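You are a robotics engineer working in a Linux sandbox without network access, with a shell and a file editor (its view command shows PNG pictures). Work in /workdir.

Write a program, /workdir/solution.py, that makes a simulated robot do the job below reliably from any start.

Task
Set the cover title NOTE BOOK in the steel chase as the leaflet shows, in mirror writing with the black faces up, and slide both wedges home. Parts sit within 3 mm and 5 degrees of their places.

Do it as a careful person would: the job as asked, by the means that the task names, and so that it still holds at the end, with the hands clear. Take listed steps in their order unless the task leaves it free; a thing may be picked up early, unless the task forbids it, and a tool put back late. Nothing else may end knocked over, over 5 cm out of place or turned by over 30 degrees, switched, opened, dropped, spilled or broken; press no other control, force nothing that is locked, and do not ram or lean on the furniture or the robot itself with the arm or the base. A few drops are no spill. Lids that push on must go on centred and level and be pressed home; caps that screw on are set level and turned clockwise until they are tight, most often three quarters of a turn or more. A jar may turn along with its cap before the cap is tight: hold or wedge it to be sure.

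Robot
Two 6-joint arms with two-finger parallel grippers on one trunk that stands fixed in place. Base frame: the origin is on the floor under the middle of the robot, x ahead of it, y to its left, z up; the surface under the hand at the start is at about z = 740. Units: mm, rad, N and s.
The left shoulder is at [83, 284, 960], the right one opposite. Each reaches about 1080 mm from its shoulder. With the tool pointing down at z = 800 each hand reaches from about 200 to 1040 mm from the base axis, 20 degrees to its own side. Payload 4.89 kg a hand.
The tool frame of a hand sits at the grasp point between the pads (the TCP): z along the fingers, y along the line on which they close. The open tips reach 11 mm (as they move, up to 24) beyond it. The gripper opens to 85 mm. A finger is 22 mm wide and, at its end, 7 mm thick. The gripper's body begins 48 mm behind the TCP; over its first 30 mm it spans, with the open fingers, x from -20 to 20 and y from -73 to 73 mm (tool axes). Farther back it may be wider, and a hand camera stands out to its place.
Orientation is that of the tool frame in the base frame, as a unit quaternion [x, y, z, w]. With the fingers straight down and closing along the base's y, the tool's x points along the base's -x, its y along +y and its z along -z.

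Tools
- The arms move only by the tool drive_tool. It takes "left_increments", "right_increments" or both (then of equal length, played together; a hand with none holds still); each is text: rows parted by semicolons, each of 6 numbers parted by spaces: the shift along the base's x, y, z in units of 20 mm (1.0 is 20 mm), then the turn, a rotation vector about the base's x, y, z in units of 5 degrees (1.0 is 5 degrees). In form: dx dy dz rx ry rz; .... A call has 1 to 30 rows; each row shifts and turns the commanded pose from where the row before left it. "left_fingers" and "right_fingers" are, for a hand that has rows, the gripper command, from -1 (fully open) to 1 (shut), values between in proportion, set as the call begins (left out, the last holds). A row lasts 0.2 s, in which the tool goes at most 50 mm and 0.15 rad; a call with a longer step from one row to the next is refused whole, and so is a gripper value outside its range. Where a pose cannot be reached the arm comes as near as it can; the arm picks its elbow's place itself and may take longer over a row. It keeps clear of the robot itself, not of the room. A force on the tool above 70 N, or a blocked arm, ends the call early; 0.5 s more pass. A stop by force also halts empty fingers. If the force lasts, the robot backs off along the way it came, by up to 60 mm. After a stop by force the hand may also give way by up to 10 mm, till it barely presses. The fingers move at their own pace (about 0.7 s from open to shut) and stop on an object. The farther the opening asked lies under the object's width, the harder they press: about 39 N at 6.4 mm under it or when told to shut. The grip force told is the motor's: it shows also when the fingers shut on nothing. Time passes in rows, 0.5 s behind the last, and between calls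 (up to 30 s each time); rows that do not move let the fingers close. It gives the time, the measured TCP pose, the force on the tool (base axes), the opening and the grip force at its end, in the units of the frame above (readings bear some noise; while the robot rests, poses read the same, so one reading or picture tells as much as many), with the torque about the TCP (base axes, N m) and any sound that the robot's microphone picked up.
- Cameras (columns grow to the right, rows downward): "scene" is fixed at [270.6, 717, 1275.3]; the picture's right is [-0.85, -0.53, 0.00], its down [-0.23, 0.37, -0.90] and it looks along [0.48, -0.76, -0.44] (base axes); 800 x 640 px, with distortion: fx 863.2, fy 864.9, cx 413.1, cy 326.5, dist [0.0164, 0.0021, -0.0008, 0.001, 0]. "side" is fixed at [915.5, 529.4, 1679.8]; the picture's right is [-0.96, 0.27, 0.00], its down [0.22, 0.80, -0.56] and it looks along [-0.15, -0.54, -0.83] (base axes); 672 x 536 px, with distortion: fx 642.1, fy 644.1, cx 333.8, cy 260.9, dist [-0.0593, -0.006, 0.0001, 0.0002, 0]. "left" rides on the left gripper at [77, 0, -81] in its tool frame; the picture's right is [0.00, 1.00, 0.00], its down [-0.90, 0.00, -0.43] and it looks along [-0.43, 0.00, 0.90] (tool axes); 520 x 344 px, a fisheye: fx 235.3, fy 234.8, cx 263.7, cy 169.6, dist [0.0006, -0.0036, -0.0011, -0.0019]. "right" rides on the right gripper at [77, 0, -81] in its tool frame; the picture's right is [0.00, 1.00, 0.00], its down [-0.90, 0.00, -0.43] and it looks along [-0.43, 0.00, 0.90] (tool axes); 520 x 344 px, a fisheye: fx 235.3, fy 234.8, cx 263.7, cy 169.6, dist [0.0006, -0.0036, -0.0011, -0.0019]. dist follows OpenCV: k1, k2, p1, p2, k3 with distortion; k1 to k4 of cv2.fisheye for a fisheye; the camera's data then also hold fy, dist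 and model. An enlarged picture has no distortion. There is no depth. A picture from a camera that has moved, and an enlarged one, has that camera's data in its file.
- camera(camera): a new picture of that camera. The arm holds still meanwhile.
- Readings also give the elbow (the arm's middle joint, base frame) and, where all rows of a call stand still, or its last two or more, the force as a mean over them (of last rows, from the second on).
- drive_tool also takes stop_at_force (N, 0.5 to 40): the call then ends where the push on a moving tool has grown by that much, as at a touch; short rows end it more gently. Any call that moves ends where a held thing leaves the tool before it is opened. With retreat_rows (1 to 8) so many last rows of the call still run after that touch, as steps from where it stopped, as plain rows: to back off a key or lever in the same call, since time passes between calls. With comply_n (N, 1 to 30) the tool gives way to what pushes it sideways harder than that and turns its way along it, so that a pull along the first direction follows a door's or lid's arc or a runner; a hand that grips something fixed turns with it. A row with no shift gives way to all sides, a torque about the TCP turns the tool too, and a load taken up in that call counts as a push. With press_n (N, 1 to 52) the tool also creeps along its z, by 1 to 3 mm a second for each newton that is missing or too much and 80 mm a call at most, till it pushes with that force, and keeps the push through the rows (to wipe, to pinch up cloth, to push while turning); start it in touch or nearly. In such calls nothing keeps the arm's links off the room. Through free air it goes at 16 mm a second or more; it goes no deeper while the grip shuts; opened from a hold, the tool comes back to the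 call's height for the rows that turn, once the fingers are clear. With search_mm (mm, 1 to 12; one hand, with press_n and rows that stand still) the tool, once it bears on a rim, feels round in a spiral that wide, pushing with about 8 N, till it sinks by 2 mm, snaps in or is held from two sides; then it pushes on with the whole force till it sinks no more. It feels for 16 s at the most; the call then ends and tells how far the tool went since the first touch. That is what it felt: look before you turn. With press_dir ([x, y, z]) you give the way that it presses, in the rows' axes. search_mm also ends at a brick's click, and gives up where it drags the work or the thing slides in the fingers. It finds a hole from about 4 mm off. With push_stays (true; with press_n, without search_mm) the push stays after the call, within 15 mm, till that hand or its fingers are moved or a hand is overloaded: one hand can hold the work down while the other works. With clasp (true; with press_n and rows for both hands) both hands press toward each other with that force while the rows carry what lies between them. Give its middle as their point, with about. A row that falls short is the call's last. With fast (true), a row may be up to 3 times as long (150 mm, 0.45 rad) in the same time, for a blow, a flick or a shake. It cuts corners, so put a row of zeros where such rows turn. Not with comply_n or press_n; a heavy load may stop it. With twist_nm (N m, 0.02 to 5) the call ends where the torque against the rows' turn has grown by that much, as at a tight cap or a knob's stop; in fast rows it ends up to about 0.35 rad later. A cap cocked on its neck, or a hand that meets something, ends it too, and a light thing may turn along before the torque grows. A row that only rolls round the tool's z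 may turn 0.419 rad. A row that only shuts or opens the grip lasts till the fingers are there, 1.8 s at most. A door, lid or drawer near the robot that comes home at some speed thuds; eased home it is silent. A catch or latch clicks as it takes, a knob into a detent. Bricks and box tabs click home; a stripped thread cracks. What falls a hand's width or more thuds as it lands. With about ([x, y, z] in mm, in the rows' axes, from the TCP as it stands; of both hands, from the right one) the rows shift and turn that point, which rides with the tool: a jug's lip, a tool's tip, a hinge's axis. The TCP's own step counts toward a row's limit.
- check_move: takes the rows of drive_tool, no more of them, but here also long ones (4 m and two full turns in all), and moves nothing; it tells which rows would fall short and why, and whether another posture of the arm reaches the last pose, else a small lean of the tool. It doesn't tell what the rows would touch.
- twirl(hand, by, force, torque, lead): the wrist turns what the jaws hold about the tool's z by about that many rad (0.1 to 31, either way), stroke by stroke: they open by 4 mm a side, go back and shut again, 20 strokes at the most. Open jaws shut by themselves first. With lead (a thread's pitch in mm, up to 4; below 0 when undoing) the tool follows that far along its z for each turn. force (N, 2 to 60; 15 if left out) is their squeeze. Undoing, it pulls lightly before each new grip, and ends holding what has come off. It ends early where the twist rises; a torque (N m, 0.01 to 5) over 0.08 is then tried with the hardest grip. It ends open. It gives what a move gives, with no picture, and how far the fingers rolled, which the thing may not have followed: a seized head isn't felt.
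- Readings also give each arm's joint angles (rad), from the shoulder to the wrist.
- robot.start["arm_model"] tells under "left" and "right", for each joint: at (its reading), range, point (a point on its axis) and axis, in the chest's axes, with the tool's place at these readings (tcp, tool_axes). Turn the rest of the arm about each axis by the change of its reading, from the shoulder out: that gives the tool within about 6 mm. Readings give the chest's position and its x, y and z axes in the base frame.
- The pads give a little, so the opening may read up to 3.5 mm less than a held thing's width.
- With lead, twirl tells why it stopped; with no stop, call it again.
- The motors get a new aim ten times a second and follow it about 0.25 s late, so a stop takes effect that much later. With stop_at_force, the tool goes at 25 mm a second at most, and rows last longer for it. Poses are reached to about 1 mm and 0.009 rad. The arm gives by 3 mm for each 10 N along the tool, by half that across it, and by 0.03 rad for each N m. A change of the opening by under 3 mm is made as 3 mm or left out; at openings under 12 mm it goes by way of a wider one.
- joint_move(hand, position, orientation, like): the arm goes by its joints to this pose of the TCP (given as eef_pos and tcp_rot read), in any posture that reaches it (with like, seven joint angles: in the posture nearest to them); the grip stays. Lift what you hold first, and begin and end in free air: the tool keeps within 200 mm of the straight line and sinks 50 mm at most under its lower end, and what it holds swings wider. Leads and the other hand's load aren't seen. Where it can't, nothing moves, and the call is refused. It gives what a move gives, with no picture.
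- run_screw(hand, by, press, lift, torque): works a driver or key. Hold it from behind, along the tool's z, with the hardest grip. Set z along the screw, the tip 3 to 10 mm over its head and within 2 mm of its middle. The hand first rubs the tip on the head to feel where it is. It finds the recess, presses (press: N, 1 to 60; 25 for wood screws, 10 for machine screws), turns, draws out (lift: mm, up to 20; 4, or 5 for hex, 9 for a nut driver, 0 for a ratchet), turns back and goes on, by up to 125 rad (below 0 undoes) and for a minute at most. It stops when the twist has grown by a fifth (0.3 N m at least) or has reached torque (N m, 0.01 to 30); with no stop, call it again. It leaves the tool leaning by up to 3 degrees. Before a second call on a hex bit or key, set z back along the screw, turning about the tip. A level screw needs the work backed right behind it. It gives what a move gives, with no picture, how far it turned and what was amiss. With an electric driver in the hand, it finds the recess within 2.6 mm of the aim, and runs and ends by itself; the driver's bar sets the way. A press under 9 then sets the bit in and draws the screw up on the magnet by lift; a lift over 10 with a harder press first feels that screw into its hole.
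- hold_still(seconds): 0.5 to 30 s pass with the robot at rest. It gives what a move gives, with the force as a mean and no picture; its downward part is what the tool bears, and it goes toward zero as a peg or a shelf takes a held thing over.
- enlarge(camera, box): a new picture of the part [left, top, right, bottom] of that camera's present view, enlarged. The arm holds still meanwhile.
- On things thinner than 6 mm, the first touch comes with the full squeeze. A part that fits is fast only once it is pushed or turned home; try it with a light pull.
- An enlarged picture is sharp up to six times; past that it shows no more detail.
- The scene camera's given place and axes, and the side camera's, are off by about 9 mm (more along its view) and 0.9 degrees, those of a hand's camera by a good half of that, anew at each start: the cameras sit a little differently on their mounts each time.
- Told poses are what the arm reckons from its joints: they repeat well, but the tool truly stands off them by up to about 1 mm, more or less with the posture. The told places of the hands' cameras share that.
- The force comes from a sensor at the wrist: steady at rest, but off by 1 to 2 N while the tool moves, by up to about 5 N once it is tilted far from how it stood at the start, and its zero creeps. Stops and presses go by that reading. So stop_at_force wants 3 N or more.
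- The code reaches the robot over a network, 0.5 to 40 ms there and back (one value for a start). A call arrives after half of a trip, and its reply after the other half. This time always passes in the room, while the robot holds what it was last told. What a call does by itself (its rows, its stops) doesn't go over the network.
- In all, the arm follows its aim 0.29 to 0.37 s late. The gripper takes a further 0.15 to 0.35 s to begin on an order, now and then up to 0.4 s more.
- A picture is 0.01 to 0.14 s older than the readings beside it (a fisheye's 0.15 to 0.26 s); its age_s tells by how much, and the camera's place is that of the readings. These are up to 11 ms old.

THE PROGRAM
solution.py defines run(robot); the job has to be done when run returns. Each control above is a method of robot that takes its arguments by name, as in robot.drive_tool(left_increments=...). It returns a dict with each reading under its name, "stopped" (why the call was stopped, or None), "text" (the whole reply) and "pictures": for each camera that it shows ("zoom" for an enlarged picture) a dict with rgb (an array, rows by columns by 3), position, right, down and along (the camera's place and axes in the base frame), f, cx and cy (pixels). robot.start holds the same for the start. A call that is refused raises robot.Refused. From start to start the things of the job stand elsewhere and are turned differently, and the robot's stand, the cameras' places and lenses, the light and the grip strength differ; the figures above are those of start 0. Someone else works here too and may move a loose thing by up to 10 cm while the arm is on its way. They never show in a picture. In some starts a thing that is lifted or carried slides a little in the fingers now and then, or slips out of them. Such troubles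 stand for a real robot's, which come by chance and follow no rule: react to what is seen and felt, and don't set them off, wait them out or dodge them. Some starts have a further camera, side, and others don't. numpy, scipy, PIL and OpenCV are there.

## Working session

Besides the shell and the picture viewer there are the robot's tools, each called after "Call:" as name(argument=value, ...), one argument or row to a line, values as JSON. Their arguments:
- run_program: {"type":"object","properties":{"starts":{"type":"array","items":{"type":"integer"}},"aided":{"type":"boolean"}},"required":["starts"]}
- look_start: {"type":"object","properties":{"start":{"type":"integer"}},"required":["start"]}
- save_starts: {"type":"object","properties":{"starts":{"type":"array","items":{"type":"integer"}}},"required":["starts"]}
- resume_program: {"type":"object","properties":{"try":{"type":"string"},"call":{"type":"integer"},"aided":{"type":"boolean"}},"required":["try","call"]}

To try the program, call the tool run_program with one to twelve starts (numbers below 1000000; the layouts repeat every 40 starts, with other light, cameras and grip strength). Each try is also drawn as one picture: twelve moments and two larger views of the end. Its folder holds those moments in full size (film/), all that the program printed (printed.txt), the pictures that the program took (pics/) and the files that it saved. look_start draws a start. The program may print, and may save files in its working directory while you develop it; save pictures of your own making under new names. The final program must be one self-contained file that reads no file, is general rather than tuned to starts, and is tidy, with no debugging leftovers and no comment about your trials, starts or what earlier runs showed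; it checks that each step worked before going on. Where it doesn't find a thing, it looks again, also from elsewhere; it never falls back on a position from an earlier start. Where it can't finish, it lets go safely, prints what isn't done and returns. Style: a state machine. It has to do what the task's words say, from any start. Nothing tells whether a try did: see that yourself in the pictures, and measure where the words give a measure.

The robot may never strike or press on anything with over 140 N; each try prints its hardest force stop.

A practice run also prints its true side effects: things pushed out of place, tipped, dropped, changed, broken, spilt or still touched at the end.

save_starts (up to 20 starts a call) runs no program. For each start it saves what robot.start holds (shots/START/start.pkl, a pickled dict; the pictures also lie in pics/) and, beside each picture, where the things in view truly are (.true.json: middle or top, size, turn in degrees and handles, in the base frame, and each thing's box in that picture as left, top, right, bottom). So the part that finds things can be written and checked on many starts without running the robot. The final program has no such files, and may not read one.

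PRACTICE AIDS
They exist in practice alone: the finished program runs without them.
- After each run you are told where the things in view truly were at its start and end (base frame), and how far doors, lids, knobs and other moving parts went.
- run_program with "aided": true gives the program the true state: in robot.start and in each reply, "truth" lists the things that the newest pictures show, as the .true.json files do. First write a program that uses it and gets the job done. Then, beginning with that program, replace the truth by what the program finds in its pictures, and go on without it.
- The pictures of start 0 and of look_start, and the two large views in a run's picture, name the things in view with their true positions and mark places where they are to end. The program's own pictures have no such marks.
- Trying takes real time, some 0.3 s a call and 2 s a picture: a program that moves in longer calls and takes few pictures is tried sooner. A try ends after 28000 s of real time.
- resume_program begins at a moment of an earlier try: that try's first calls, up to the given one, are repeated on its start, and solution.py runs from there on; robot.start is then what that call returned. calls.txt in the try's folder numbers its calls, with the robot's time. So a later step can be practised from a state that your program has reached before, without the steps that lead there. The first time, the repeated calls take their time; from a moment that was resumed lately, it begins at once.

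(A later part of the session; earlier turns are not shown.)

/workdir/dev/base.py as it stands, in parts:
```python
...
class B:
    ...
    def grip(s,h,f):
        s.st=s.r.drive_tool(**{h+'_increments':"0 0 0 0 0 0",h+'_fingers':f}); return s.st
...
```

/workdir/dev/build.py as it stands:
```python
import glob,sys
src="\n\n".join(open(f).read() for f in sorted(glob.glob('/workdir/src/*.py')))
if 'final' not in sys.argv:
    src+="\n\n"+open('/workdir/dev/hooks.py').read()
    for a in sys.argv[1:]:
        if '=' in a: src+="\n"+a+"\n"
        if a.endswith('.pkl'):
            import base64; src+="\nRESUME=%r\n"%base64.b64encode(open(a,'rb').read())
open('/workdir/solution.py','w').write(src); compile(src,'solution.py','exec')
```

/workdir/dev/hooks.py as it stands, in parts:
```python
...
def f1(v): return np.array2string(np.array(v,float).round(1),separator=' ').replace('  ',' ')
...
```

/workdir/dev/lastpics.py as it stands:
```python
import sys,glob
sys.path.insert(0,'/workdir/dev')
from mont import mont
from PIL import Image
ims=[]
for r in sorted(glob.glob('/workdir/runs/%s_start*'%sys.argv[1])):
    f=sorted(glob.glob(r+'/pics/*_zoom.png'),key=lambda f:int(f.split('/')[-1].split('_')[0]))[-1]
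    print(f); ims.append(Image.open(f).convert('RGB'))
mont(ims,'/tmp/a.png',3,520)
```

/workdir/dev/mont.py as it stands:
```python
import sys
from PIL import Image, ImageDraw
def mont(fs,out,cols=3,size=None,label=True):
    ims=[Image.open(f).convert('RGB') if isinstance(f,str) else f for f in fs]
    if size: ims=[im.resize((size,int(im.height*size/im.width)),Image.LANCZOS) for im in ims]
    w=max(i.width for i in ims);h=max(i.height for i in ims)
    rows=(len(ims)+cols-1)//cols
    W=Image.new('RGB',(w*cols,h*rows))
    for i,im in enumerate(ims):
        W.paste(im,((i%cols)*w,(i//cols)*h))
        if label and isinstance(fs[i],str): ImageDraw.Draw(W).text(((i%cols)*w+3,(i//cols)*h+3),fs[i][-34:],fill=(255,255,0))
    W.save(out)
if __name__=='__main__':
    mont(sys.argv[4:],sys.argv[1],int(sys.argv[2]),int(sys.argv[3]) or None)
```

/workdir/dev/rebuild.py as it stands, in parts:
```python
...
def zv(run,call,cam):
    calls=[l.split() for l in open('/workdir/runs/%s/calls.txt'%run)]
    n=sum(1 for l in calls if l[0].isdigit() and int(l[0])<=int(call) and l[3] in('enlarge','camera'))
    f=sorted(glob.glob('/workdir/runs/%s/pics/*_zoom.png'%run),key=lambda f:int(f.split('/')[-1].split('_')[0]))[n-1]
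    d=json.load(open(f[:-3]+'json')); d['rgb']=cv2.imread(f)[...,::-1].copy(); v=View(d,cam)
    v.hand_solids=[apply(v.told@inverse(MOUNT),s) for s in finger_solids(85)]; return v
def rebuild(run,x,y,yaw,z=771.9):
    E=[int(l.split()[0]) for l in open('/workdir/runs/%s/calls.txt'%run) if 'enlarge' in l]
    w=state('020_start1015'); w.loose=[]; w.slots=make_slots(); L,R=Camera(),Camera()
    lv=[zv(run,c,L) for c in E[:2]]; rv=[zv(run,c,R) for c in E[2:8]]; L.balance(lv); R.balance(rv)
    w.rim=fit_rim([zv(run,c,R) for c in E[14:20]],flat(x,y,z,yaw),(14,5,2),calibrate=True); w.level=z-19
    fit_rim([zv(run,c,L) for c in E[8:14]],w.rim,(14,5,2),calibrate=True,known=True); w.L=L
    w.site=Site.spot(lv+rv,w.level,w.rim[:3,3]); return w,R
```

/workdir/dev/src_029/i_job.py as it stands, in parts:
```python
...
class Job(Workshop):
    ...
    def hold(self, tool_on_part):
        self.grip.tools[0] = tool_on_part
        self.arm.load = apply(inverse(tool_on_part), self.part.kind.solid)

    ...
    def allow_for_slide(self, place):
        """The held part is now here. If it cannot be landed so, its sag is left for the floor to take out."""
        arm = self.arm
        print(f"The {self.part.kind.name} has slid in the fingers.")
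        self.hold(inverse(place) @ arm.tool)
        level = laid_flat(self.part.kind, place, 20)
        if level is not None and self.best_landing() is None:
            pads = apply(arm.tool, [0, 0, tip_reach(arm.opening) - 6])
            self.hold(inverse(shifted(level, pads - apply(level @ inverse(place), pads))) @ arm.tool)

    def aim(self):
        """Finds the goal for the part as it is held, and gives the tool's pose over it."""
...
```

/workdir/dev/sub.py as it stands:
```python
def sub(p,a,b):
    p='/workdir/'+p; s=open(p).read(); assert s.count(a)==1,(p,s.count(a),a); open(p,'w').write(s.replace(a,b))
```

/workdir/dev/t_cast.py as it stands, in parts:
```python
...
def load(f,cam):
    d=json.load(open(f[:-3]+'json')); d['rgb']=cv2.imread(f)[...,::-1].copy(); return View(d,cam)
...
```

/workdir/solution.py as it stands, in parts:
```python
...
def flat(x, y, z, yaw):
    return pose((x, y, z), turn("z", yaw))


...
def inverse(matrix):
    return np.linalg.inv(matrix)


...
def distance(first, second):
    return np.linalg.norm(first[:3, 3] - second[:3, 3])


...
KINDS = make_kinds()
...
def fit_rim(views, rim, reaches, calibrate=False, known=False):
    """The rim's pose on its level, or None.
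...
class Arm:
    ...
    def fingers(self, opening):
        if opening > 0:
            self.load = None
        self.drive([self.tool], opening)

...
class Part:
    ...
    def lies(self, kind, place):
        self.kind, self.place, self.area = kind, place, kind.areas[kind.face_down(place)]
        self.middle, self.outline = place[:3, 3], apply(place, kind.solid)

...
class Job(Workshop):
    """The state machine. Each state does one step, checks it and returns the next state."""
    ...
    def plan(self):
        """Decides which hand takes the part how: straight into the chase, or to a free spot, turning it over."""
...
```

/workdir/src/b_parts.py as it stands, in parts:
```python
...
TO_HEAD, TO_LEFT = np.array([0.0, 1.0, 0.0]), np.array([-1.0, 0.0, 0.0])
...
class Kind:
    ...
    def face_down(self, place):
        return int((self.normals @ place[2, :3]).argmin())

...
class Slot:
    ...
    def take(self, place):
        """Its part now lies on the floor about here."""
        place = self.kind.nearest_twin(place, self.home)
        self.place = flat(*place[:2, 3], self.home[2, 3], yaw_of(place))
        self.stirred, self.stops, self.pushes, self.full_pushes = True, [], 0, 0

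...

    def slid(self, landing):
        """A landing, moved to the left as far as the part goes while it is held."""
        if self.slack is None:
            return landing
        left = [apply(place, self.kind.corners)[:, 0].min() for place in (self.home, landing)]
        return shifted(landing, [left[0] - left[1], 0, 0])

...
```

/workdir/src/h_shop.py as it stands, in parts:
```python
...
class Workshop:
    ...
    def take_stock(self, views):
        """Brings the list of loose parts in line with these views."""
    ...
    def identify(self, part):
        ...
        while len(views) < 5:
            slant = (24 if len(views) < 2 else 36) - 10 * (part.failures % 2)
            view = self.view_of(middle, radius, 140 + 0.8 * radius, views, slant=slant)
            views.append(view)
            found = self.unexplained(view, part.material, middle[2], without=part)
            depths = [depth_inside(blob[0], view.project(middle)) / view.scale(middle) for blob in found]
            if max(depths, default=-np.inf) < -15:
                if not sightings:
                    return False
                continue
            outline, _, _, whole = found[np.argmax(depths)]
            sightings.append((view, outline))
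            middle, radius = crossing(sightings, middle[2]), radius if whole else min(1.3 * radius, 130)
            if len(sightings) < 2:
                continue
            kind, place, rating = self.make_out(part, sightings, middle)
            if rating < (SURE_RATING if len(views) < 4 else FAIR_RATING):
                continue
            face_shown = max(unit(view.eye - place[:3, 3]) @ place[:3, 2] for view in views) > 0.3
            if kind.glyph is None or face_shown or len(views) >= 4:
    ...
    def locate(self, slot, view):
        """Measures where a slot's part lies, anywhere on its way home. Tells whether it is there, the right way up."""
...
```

```bash
cd /workdir && export OMP_NUM_THREADS=1 OPENBLAS_NUM_THREADS=1 && grep enlarge runs/033_start2027/calls.txt | awk '$1>35 && $1<120 {printf $1" "}'; cat dev/pic.py; python3 dev/lastpics.py 033 > /dev/null
```

```text
38 40 42 44 46 48 50 52 58 60 62 75 77 79 89 91 97 111 113 115 # pic.py cols size run:call ...   -> /tmp/a.png
import sys,glob; sys.path.insert(0,'/workdir/dev')
from mont import mont
fs=[]
for a in sys.argv[3:]:
    run,cs=a.split(':')
    for c in cs.split(','):
        if c[0]=='d': fs+=glob.glob('/workdir/runs/%s/d%03d_*.jpg'%(run,int(c[1:])))[:1]; continue
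        calls=[l.split() for l in open('/workdir/runs/%s/calls.txt'%run)]
        n=sum(1 for l in calls if l[0].isdigit() and int(l[0])<=int(c) and l[3] in('enlarge','camera'))
        P=sorted([f for f in glob.glob('/workdir/runs/%s/pics/*_zoom.png'%run)],key=lambda f:int(f.split('/')[-1].split('_')[0]))
        fs.append(P[n-1])
mont(fs,'/tmp/a.png',int(sys.argv[1]),int(sys.argv[2]))
```

View /tmp/a.png

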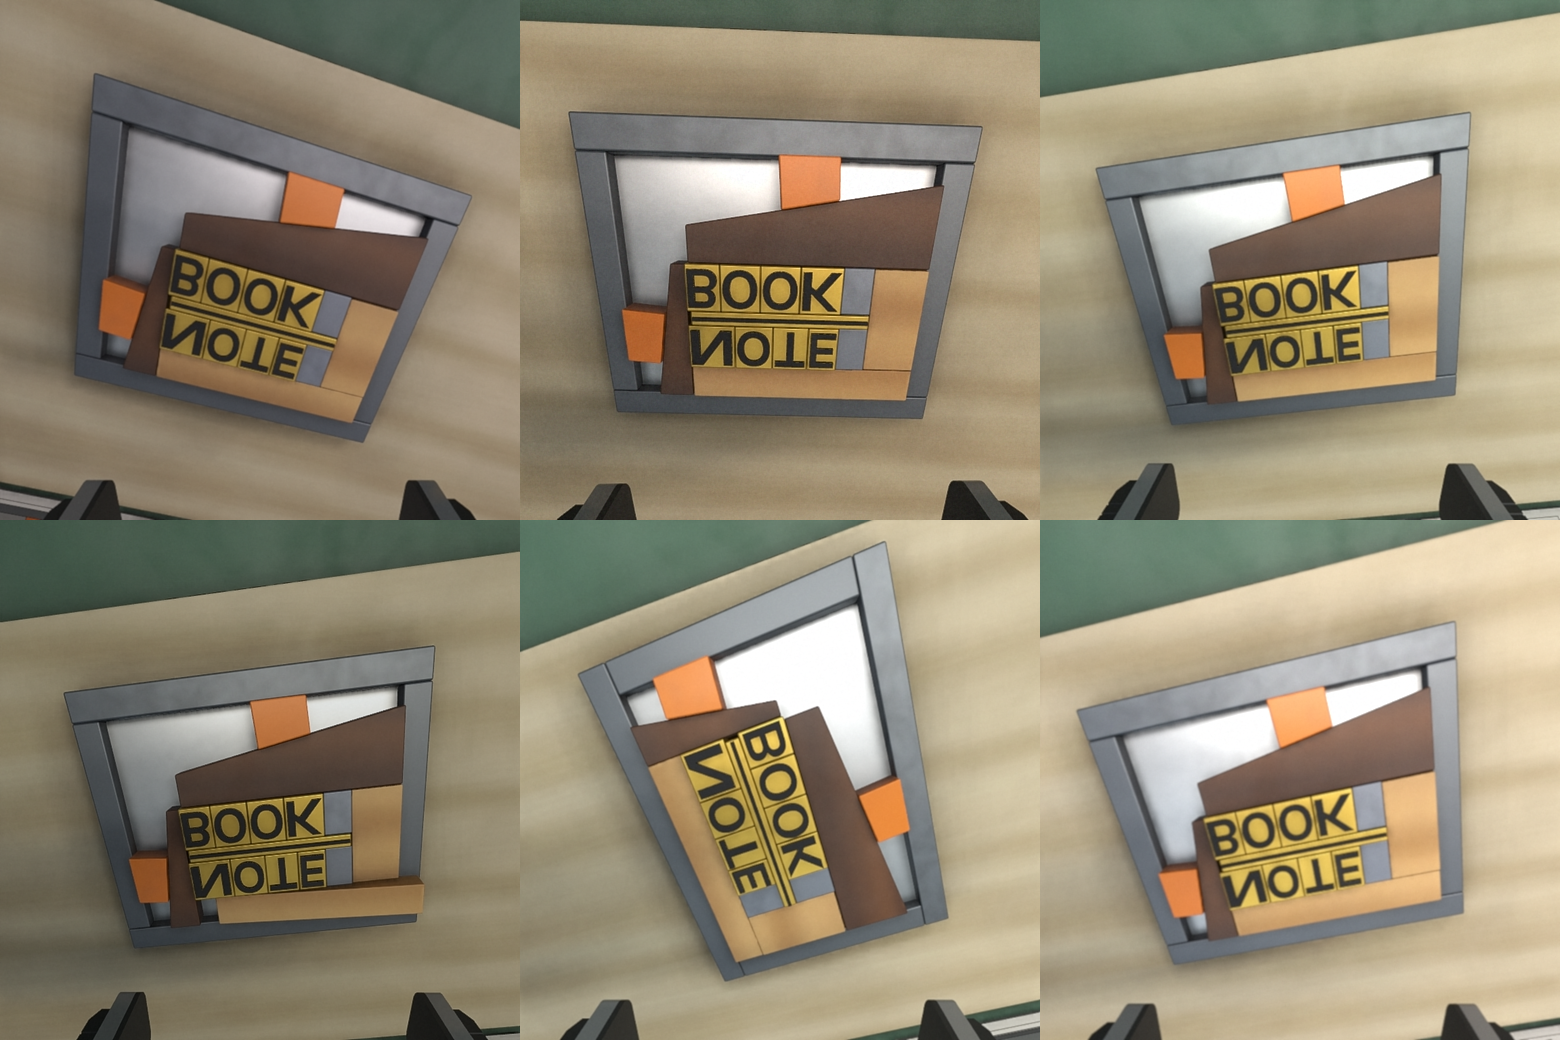

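```bash
cd /workdir && export OMP_NUM_THREADS=1 OPENBLAS_NUM_THREADS=1 && python3 dev/pic.py 4 440 033_start2027:50,52,58,60,62,75,77,79; sed -n 50,92p runs/033_start2027/calls.txt | awk '{printf $1":"$2($4=="enlarge"?"E":"")" "}'
```

```text
50:92.5E 51:94.3 52:94.3E 53:98.2 54:100.9 55:102.2 56:103.9 57:107.9 58:107.9E 59:109.5 60:109.5E 61:116.0 62:116.0E 63:117.3 64:121.7 65:122.8 66:125.3 67:126.4 68:127.8 69:129.3 70:132.8 71:135.5 72:139.0 73:140.7 74:142.2 75:142.3E 76:144.7 77:144.7E 78:146.5 79:146.5E 80:151.3 81:154.7 82:156.7 83:158.6 84:163.8 85:168.1 86:169.6 87:171.3 88:175.7 89:175.7E 90:177.7 91:177.8E 92:181.9 
```

View /tmp/a.png

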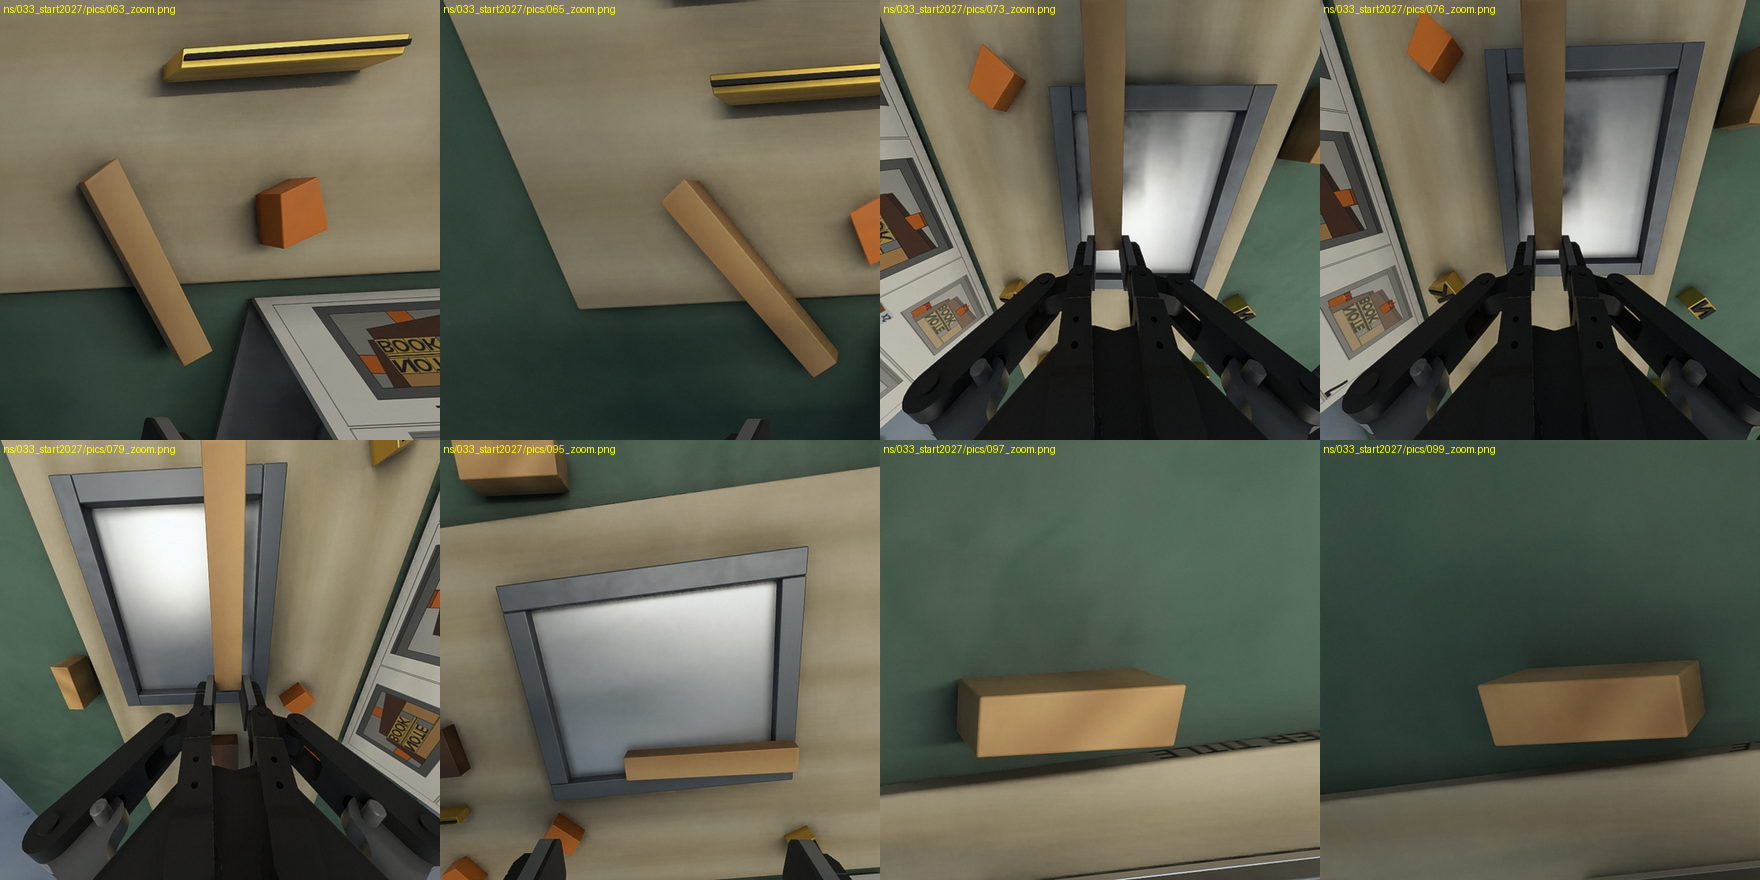

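```bash
cd /workdir && python3 - <<'E'
import re,glob,numpy as np,collections
D=collections.defaultdict(list)
for f in glob.glob('runs/0[123]*/log.txt'):
    if int(f[5:8])<14: continue
    for l in open(f):
        m=re.match(r'\[(\d+)\]\s+at (.*?) r([\d.]+) \[(.*?)\] (\S+)deg',l)
        if m:
            d=[float(x) for x in m[4].split()]; D[m[2]].append((min(d),f[5:-8],m[1],d,m[3]))
for k,a in D.items():
    a.sort(); print(k,len(a),[(x[1],x[2],x[3],x[4]) for x in a[:3]] if k!='wedge' else '')
E
grep -H SLID runs/0[123]*/log.txt | awk -F'runs/' '{print $2}' | sed 's/.log.txt//' | cut -c1-130 | tail -32
```

```text
bar 182 [('016_start19', '567', [-0.1, -1.0], '0.94'), ('031_start2016', '692', [0.1, -1.0], '0.94'), ('014_start27', '580', [-0.2, -0.9], '0.94')]
block 204 [('014_start21', '521', [-0.9, 0.1], '0.94'), ('015_start21', '70', [-0.9, 0.2], '0.94'), ('016_start28', '640', [-0.8, 0.8], '0.95')]
spacer 563 [('014_start21', '450', [-0.8, 1.6], '0.86'), ('014_start25', '508', [-0.8, 1.5], '0.86'), ('014_start25', '565', [-0.8, 1.8], '0.86')]
E 181 [('017_start329', '579', [-0.3, 0.2], '0.94'), ('031_start2011', '208', [-0.0, -0.3], '0.92'), ('014_start21', '529', [-0.2, 0.3], '0.94')]
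T 179 [('014_start0', '676', [-0.7, 0.5], '0.90'), ('017_start329', '194', [-0.7, 0.6], '0.95'), ('019_start876', '264', [-0.6, 0.5], '0.94')]
O 529 [('014_start0', '676', [-0.6, 0.5], '0.93'), ('014_start21', '529', [-0.6, 0.5], '0.97'), ('014_start25', '678', [-0.6, 0.4], '0.93')]
N 176 [('014_start21', '529', [-0.2, 0.4], '0.94'), ('014_start29', '589', [-0.1, 1.0], '0.93'), ('016_start12', '277', [1.1, -0.1], '0.94')]
rule 177 [('016_start12', '532', [-1.0, 0.4], '0.97'), ('016_start12', '301', [-0.9, 0.3], '0.97'), ('014_start0', '676', [-0.8, 0.5], '0.91')]
K 174 [('016_start12', '532', [-0.3, 0.5], '0.98'), ('014_start21', '324', [-0.1, 0.4], '0.97'), ('014_start21', '521', [-0.1, 0.3], '0.98')]
B 175 [('014_start0', '676', [-0.2, 0.5], '0.92'), ('014_start16', '684', [-0.2, 0.6], '0.94'), ('014_start29', '589', [-0.2, 0.6], '0.94')]
short stick 240 [('014_start0', '676', [-0.6, 0.4], '0.94'), ('020_start1264', '594', [-0.6, 0.5], '0.92'), ('014_start25', '678', [-0.5, 0.1], '0.94')]
long stick 188 [('015_start21', '70', [-0.4, 1.0], '0.96'), ('014_start21', '521', [-0.3, 1.0], '0.96'), ('031_start2011', '624', [-0.3, 0.4], '0.95')]
wedge 363 
014_start0:[231]    SLID [-3.  0.4 -5.3] [ 0. -24.5  0.4] | T e d[-1.8 -0.1 4.4] yaw-0.6 tilt 0
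016_start32:[369]    SLID [ 0.4 -0.2 4.9] [-0.1 23.1 -0.1] | T o d[ 2.2 -0.1 -3.2] yaw-0.1 tilt 1
016_start33:[60]    SLID [ 7.  0.2 10.2] [-0.  9.3 -0.4] | T bar d[ -0.1  2.3 -11.2] yaw-0.0 tilt 0
016_start35:[234]    SLID [ 2.6 -0.4 -5.1] [-0.  8.4 0.3] | T n d[-5.7 2.9 1.9] yaw-0.2 tilt 0
016_start7:[221]    SLID [3.2 0.6 0.4] [ 0.1 29.  0.3] | T t d[-3.3 0.1 -2.3] yaw-0.1 tilt 0
016_start7:[223]    SLID [-6.8 -0.1 7.3] [ 0. -11.9 -0.8] | T t d[-0.  1.9 -8. ] yaw+0.6 tilt 61
016_start7:[241]    SLID [ 2.9 0.5 -1.7] [ 0. 22.4 -0.5] | T t d[-3.7 0.1 -0.8] yaw+0.4 tilt 1
019_start1057:[621]    SLID [-3.2 -0.1 10.9] [ 0.  4.5 -0.9] | T stick d[ 0.8 3.5 -9.7] yaw+0.6 tilt 0
020_start1404:[436]    SLID [ 0.5 -0.2 4.1] [-0.  8.1 0.5] | T stick d[ 0.7 -1.4 -3.6] yaw-0.0 tilt 0
020_start1404:[450]    SLID [ 4.4 -0.2 -0.2] [-0. 10.7 0.7] | T stick d[ 0.5 -5.1 1.6] yaw-0.8 tilt 0
020_start1404:[464]    SLID [ 1.7 -0.4 3.9] [-0.  8.4 0.3] | T stick d[ 0.4 -2.4 -2.6] yaw-0.6 tilt 0
020_start1404:[478]    SLID [0. 0.2 5.3] [ 0.  6.9 -0.2] | T stick d[-0. -0.3 -4.9] yaw-0.4 tilt 0
```

```bash
cd /workdir && export OMP_NUM_THREADS=1 OPENBLAS_NUM_THREADS=1 && cp -r src dev/src_032 && python3 - <<'E'
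import sys; sys.path.insert(0,'dev')
from sub import sub
sub('src/b_parts.py','''    def slid(self, landing):''','''    def has_room(self, place):
        """Whether the part can lie on the floor there; past its place, it must lie on a wall or a neighbour."""
        past = max((place - self.home)[:3, 3] @ way for way in (TO_HEAD, TO_LEFT))
        return self.is_wedge or past < 2.5 + self.adoptions

    def slid(self, landing):''')
sub('src/h_shop.py','''            return False
        for rolled in''','''            return False
        if not slot.has_room(inverse(chase) @ place):
            return False
        for rolled in''')
sub('src/i_job.py','''        """The held part is now here. If it cannot be landed so, its sag is left for the floor to take out."""
        arm = self.arm
        print(f"The {self.part.kind.name} has slid in the fingers.")
        self.hold(inverse(place) @ arm.tool)
''','''        """The held part is now here. If it cannot be landed so, its sag is left for the floor to take out.

        After a long slide its pose is too unsure for the chase: it is laid down, to be taken anew.
        """
        arm = self.arm
        print(f"The {self.part.kind.name} has slid in the fingers.")
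        if distance(place, arm.tool @ inverse(self.grip.tools[0])) > 12:
            self.face = self.part.kind.face_down(self.part.place)
        self.hold(inverse(place) @ arm.tool)
''')
E
awk 'length>120' src/*.py
cat > dev/mk2027.py <<'E'
exec(open('/workdir/dev/rebuild.py').read())
run='033_start2027'; w,R=rebuild(run,631,-170,-90); L=w.L
E=[int(l.split()[0]) for l in open('/workdir/runs/%s/calls.txt'%run) if 'enlarge' in l]
w.take_stock([zv(run,c,L) for c in E[:2]]+[zv(run,c,R) for c in E[2:8]])
w.loose=[p for p in w.loose if np.linalg.norm(p.middle[:2]-[820,-459])>25]
s=w.slots[0]; s.take(s.slid(s.landings[0]))
v=zv(run,75,R); w.rim=fit_rim([v],w.rim,(5,2)); print('located',w.locate(s,v),f1((s.place-s.home)[:3,3]))
d=pickle.load(open(sorted(glob.glob('/workdir/runs/020_start1015/state*.pkl'))[0],'rb'))
for h in('left','right'):
    j=json.load(open('/workdir/runs/%s/pics/000_%s.json'%(run,h))); d['mount'][h][1].update({k:j[k] for k in('f','cx','cy')})
d.update(level=w.level,site=(w.site.board,w.site.table),rim=w.rim,cams=dict(left=L.__dict__,right=R.__dict__),arm='right',
  slots=[{k:getattr(s,k) for k in('place','pushes','full_pushes','stirred','stops','adoptions')} for s in w.slots],loose=[dict(p.__dict__,kind=None) for p in w.loose])
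pickle.dump(d,open('/workdir/dev/s2027.pkl','wb'))
E
python3 dev/mk2027.py && python3 dev/build.py dev/s2027.pkl "FIRST='check'" STOP_AFTER=2
```

```text
located False [ 0. -18.  0.]
```

Call:
resume_program(
  try="033_start2027",
  call=75,
)

```text
start 2027: the program ran to its end; ended at 280 s after 67 calls; force stops 0; side effects: none; picture: runs/034_start2027/film.png
truly, at the start (base frame, mm): steel chase middle [631.0, -170.0, 761.0], turned -90.0 degrees; long beech bar middle [820.0, -459.0, 761.0], turned 32.0 degrees; short beech block middle [488.0, -245.0, 755.0], turned -4.0 degrees; lead spacer middle [472.0, 131.0, 749.0], turned 133.0 degrees; brass letter e middle [766.0, 190.0, 764.0], turned -164.0 degrees; brass letter t middle [640.0, 199.0, 764.0], turned 45.0 degrees; brass letter o middle [701.0, 199.0, 764.0], turned -82.0 degrees; brass letter n middle [473.0, -9.0, 752.0], turned -46.0 degrees; lead spacer middle [631.0, 49.0, 761.0], turned 148.0 degrees; brass letter k middle [787.0, -51.0, 764.0], turned 115.0 degrees; brass letter o middle [771.0, 122.0, 764.0], turned 129.0 degrees; brass letter o middle [485.0, 177.0, 751.0], turned 169.0 degrees; brass letter b middle [634.0, 122.0, 764.0], turned 98.0 degrees; brass line rule middle [721.0, -410.0, 764.0], turned -90.0 degrees; short tapered stick middle [509.0, -413.0, 761.0], turned 134.0 degrees; long tapered stick middle [661.0, -410.0, 761.0], turned -90.0 degrees
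truly, at the end (base frame, mm): steel chase middle [631.0, -170.0, 761.0], turned -90.0 degrees; long beech bar middle [686.0, -152.0, 768.0], turned -90.0 degrees; short beech block middle [647.0, -100.0, 768.0], turned 90.0 degrees; lead spacer middle [472.0, 131.0, 749.0], turned 133.0 degrees; brass letter e middle [766.0, 190.0, 764.0], turned -164.0 degrees; brass letter t middle [640.0, 199.0, 764.0], turned 45.0 degrees; brass letter o middle [701.0, 199.0, 764.0], turned -82.0 degrees; brass letter n middle [473.0, -9.0, 752.0], turned -46.0 degrees; lead spacer middle [631.0, 49.0, 761.0], turned 148.0 degrees; brass letter k middle [787.0, -51.0, 764.0], turned 115.0 degrees; brass letter o middle [771.0, 122.0, 764.0], turned 129.0 degrees; brass letter o middle [485.0, 177.0, 751.0], turned 169.0 degrees; brass letter b middle [634.0, 122.0, 764.0], turned 98.0 degrees; brass line rule middle [721.0, -410.0, 764.0], turned -90.0 degrees; short tapered stick middle [509.0, -413.0, 761.0], turned 135.0 degrees; long tapered stick middle [661.0, -410.0, 761.0], turned -90.0 degrees
Not done: spacer, E, T, O, N, rule, spacer, K, O, O, B, short stick, long stick, wedge, wedge
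```

```bash
cd /workdir && cut -c1-130 runs/034_start2027/log.txt | grep -v stock | head -22; python3 dev/build.py STOP_AFTER=2
```

```text
[2]    NOT at bar r0.85 [ 0. 18.] 0.0deg 
[4]    NOT at bar r0.84 [ 0. 18.] 0.0deg 
[6]    NOT at bar r0.84 [ 0. 18.] 0.0deg 
[8]    NOT at bar r0.84 [ 0. 18.] 0.0deg 
[8] CHOOSE 0 bar [ 668.4 -151.3 768.9] e 1
[12]    (trial)
[12]    rec 2 r bar r0.82 [ 685.7 -138.  777.6] yaw -90 face 0 tilt 172 low 759.9 
[12]    plan right face None merit 2.47 w 20.0 open 34 lean 8 tip [-6.4 0.  1.9]
[16]    picked 20.3
[18]    hand 
[29]    push bar v 1
[31]    at bar r0.99 [0.1 0. ] 0.0deg 
[31] CHOOSE 1 block [ 486.8 -244.4 752.9] e 1
[35]    rec 2 r block r0.81 [ 488.3 -244.9 755.9] yaw 2 face 3 tilt 90 low 740.9 
[35]    plan right face 0 merit 1.76 w 58.0 open 72 lean 45 tip [ 0.  0. -3.7]
[39]    picked 58.0
[43]    rested [ 420.4 -104.7 749.9]
[43] CHOOSE 1 block [ 420.4 -104.7 749.9] e 2
[47]    rec 2 r block r0.94 [ 420.1 -105.9 749.9] yaw 91 face 1 tilt 0 low 740.9 
[47]    plan right face None merit 2.54 w 58.0 open 72 lean 0 tip [ 2.7 0. -3.7]
[51]    picked 58.0
[53]    hand 
```

Call:
resume_program(
  try="033_start2027",
  call=0,
)

```text
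refused: call: 1 to 546 in that try
```

Call:
run_program(
  starts=[2027],
)

```text
start 2027: the program ran to its end; ended at 218 s after 107 calls; force stops 0; side effects: none; picture: runs/035_start2027/film.png
truly, at the start (base frame, mm): steel chase middle [631.0, -170.0, 761.0], turned -90.0 degrees; long beech bar middle [820.0, -459.0, 761.0], turned 32.0 degrees; short beech block middle [488.0, -245.0, 755.0], turned -4.0 degrees; lead spacer middle [472.0, 131.0, 749.0], turned 133.0 degrees; brass letter e middle [766.0, 190.0, 764.0], turned -164.0 degrees; brass letter t middle [640.0, 199.0, 764.0], turned 45.0 degrees; brass letter o middle [701.0, 199.0, 764.0], turned -82.0 degrees; brass letter n middle [473.0, -9.0, 752.0], turned -46.0 degrees; lead spacer middle [631.0, 49.0, 761.0], turned 148.0 degrees; brass letter k middle [787.0, -51.0, 764.0], turned 115.0 degrees; brass letter o middle [771.0, 122.0, 764.0], turned 129.0 degrees; brass letter o middle [485.0, 177.0, 751.0], turned 169.0 degrees; brass letter b middle [634.0, 122.0, 764.0], turned 98.0 degrees; brass line rule middle [721.0, -410.0, 764.0], turned -90.0 degrees; short tapered stick middle [509.0, -413.0, 761.0], turned 134.0 degrees; long tapered stick middle [661.0, -410.0, 761.0], turned -90.0 degrees
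truly, at the end (base frame, mm): steel chase middle [631.0, -170.0, 761.0], turned -90.0 degrees; long beech bar middle [686.0, -152.0, 768.0], turned -90.0 degrees; short beech block middle [647.0, -100.0, 768.0], turned 90.0 degrees; lead spacer middle [472.0, 131.0, 749.0], turned 133.0 degrees; brass letter e middle [766.0, 190.0, 764.0], turned -164.0 degrees; brass letter t middle [640.0, 199.0, 764.0], turned 45.0 degrees; brass letter o middle [701.0, 199.0, 764.0], turned -82.0 degrees; brass letter n middle [473.0, -9.0, 752.0], turned -46.0 degrees; lead spacer middle [631.0, 49.0, 761.0], turned 148.0 degrees; brass letter k middle [787.0, -51.0, 764.0], turned 115.0 degrees; brass letter o middle [771.0, 122.0, 764.0], turned 129.0 degrees; brass letter o middle [485.0, 177.0, 751.0], turned 169.0 degrees; brass letter b middle [634.0, 122.0, 764.0], turned 98.0 degrees; brass line rule middle [721.0, -410.0, 764.0], turned -90.0 degrees; short tapered stick middle [509.0, -413.0, 761.0], turned 134.0 degrees; long tapered stick middle [661.0, -410.0, 761.0], turned -90.0 degrees
Not done: spacer, E, T, O, N, rule, spacer, K, O, O, B, short stick, long stick, wedge, wedge
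```

```bash
cd /workdir && export OMP_NUM_THREADS=1 OPENBLAS_NUM_THREADS=1 && cut -c1-130 runs/035_start2027/log.txt | grep -v "stock\|calib" | head -22; python3 dev/build.py final && cp solution.py dev/final_036.py && awk 'length>120' solution.py | wc -l; grep -n "pickle\|open(\|truth\|hooks" solution.py
```

```text
[48] SURVEY [ 509. -589. 831. 251.] level 752.5 20
[48] CHOOSE 0 bar [ 820.6 -457.9 764.5] e 13
[52]    rec 2 r bar r0.80 [ 819.9 -457.8 761.5] yaw 32 face 1 tilt 0 low 752.5 
[52]    plan right face None merit 2.66 w 20.0 open 34 lean 0 tip [ 0.  0. -3.7]
[56]    picked 19.9
[58]    hand 
[69]    push bar v 1
[71]    at bar r0.99 [0.4 0. ] 0.0deg 
[71] CHOOSE 1 block [ 486.8 -244.1 752.5] e 1
[75]    rec 2 r block r0.75 [ 488.1 -244.5 755.5] yaw 3 face 5 tilt 90 low 740.5 
[75]    plan right face 0 merit 1.76 w 58.0 open 72 lean 45 tip [ 0.  0. -3.7]
[79]    picked 58.0
[83]    rested [ 420.4 -104.  749.5]
[83] CHOOSE 1 block [ 420.4 -104.  749.5] e 2
[87]    rec 2 r block r0.99 [ 420.2 -103.9 749.5] yaw 90 face 0 tilt 180 low 740.5 
[87]    plan right face None merit 2.54 w 58.0 open 72 lean 0 tip [2.7 0. 3.7]
[91]    picked 58.0
[93]    hand 
[104]    push block v 1
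[106]    at block r0.96 [-0.1 0.4] 0.0deg 
[107] CHOOSE 1 block [ 628.7 -100.9 768.5] e 2
[107] END calls 107 pics 30 sim 217.9 real 194 cpu 11 troubles 0
0
```

```bash
cd /workdir && export OMP_NUM_THREADS=1 OPENBLAS_NUM_THREADS=1 && python3 dev/build.py runs/035_start2027/state048.pkl "FIRST='holding'" STOP_AFTER=1 && cat >> solution.py <<'E'
def holding(s):
    s.slot=s.slots[0]; p=s.part=min(s.loose,key=lambda q:np.linalg.norm(q.middle[:2]-[820,-458]))
    p.lies(KINDS['bar'],flat(819.9,-457.8,761.5,32)); s.plan(); s.hold(s.grip.tools[0]); s.loose.remove(p)
    s.arm.width,p.moved,s.lifted=s.arm.opening,True,True
    return s.carry
Job.holding=holding
E
```

```text
(no output)
```

Call:
resume_program(
  try="033_start2027",
  call=57,
)

```text
start 2027: the program ran to its end; ended at 173 s after 30 calls; force stops 0; side effects: none; picture: runs/036_start2027/film.png
truly, at the start (base frame, mm): steel chase middle [631.0, -170.0, 761.0], turned -90.0 degrees; long beech bar middle [820.0, -459.0, 761.0], turned 32.0 degrees; short beech block middle [488.0, -245.0, 755.0], turned -4.0 degrees; lead spacer middle [472.0, 131.0, 749.0], turned 133.0 degrees; brass letter e middle [766.0, 190.0, 764.0], turned -164.0 degrees; brass letter t middle [640.0, 199.0, 764.0], turned 45.0 degrees; brass letter o middle [701.0, 199.0, 764.0], turned -82.0 degrees; brass letter n middle [473.0, -9.0, 752.0], turned -46.0 degrees; lead spacer middle [631.0, 49.0, 761.0], turned 148.0 degrees; brass letter k middle [787.0, -51.0, 764.0], turned 115.0 degrees; brass letter o middle [771.0, 122.0, 764.0], turned 129.0 degrees; brass letter o middle [485.0, 177.0, 751.0], turned 169.0 degrees; brass letter b middle [634.0, 122.0, 764.0], turned 98.0 degrees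; brass line rule middle [721.0, -410.0, 764.0], turned -90.0 degrees; short tapered stick middle [509.0, -413.0, 761.0], turned 134.0 degrees; long tapered stick middle [661.0, -410.0, 761.0], turned -90.0 degrees
truly, at the end (base frame, mm): steel chase middle [631.0, -170.0, 761.0], turned -90.0 degrees; long beech bar middle [686.0, -152.0, 768.0], turned 90.0 degrees; short beech block middle [488.0, -245.0, 755.0], turned -4.0 degrees; lead spacer middle [472.0, 131.0, 749.0], turned 133.0 degrees; brass letter e middle [766.0, 190.0, 764.0], turned -164.0 degrees; brass letter t middle [640.0, 199.0, 764.0], turned 45.0 degrees; brass letter o middle [701.0, 199.0, 764.0], turned -82.0 degrees; brass letter n middle [473.0, -9.0, 752.0], turned -46.0 degrees; lead spacer middle [631.0, 49.0, 761.0], turned 148.0 degrees; brass letter k middle [787.0, -51.0, 764.0], turned 115.0 degrees; brass letter o middle [771.0, 122.0, 764.0], turned 129.0 degrees; brass letter o middle [485.0, 177.0, 751.0], turned 169.0 degrees; brass letter b middle [634.0, 122.0, 764.0], turned 98.0 degrees; brass line rule middle [721.0, -410.0, 764.0], turned -90.0 degrees; short tapered stick middle [509.0, -413.0, 761.0], turned 134.0 degrees; long tapered stick middle [661.0, -410.0, 761.0], turned -90.0 degrees
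The bar has slid in the fingers.
Not done: block, spacer, E, T, O, N, rule, spacer, K, O, O, B, short stick, long stick, wedge, wedge
```

```bash
cd /workdir && cut -c1-130 runs/036_start2027/log.txt | grep -v "stock\|calib" | head -14; cp dev/final_036.py solution.py && python3 dev/build.py final && cmp solution.py dev/final_036.py
```

```text
[2]    SLID [34.2 -0.7 -0.1] [-0. -2.3 -1.7] 
[6]    rested [ 420.8 -105.2 749.5]
[6] CHOOSE 0 bar [ 420.8 -105.2 749.5] e 1
[10]    rec 2 r bar r0.80 [ 385.9 -104.8 749.5] yaw 180 face 1 tilt 0 low 740.5 
[10]    plan right face None merit 2.66 w 20.0 open 34 lean 0 tip [ 0.  0. -3.7]
[14]    picked 19.9
[16]    hand 
[27]    push bar v 1
[29]    at bar r0.99 [ 0.1 -0.1] 0.0deg 
[30] CHOOSE 0 bar [ 667.3 -151.8 768.5] e 1
[30] END calls 30 pics 5 sim 172.8 real 65 cpu 4 troubles 0
```

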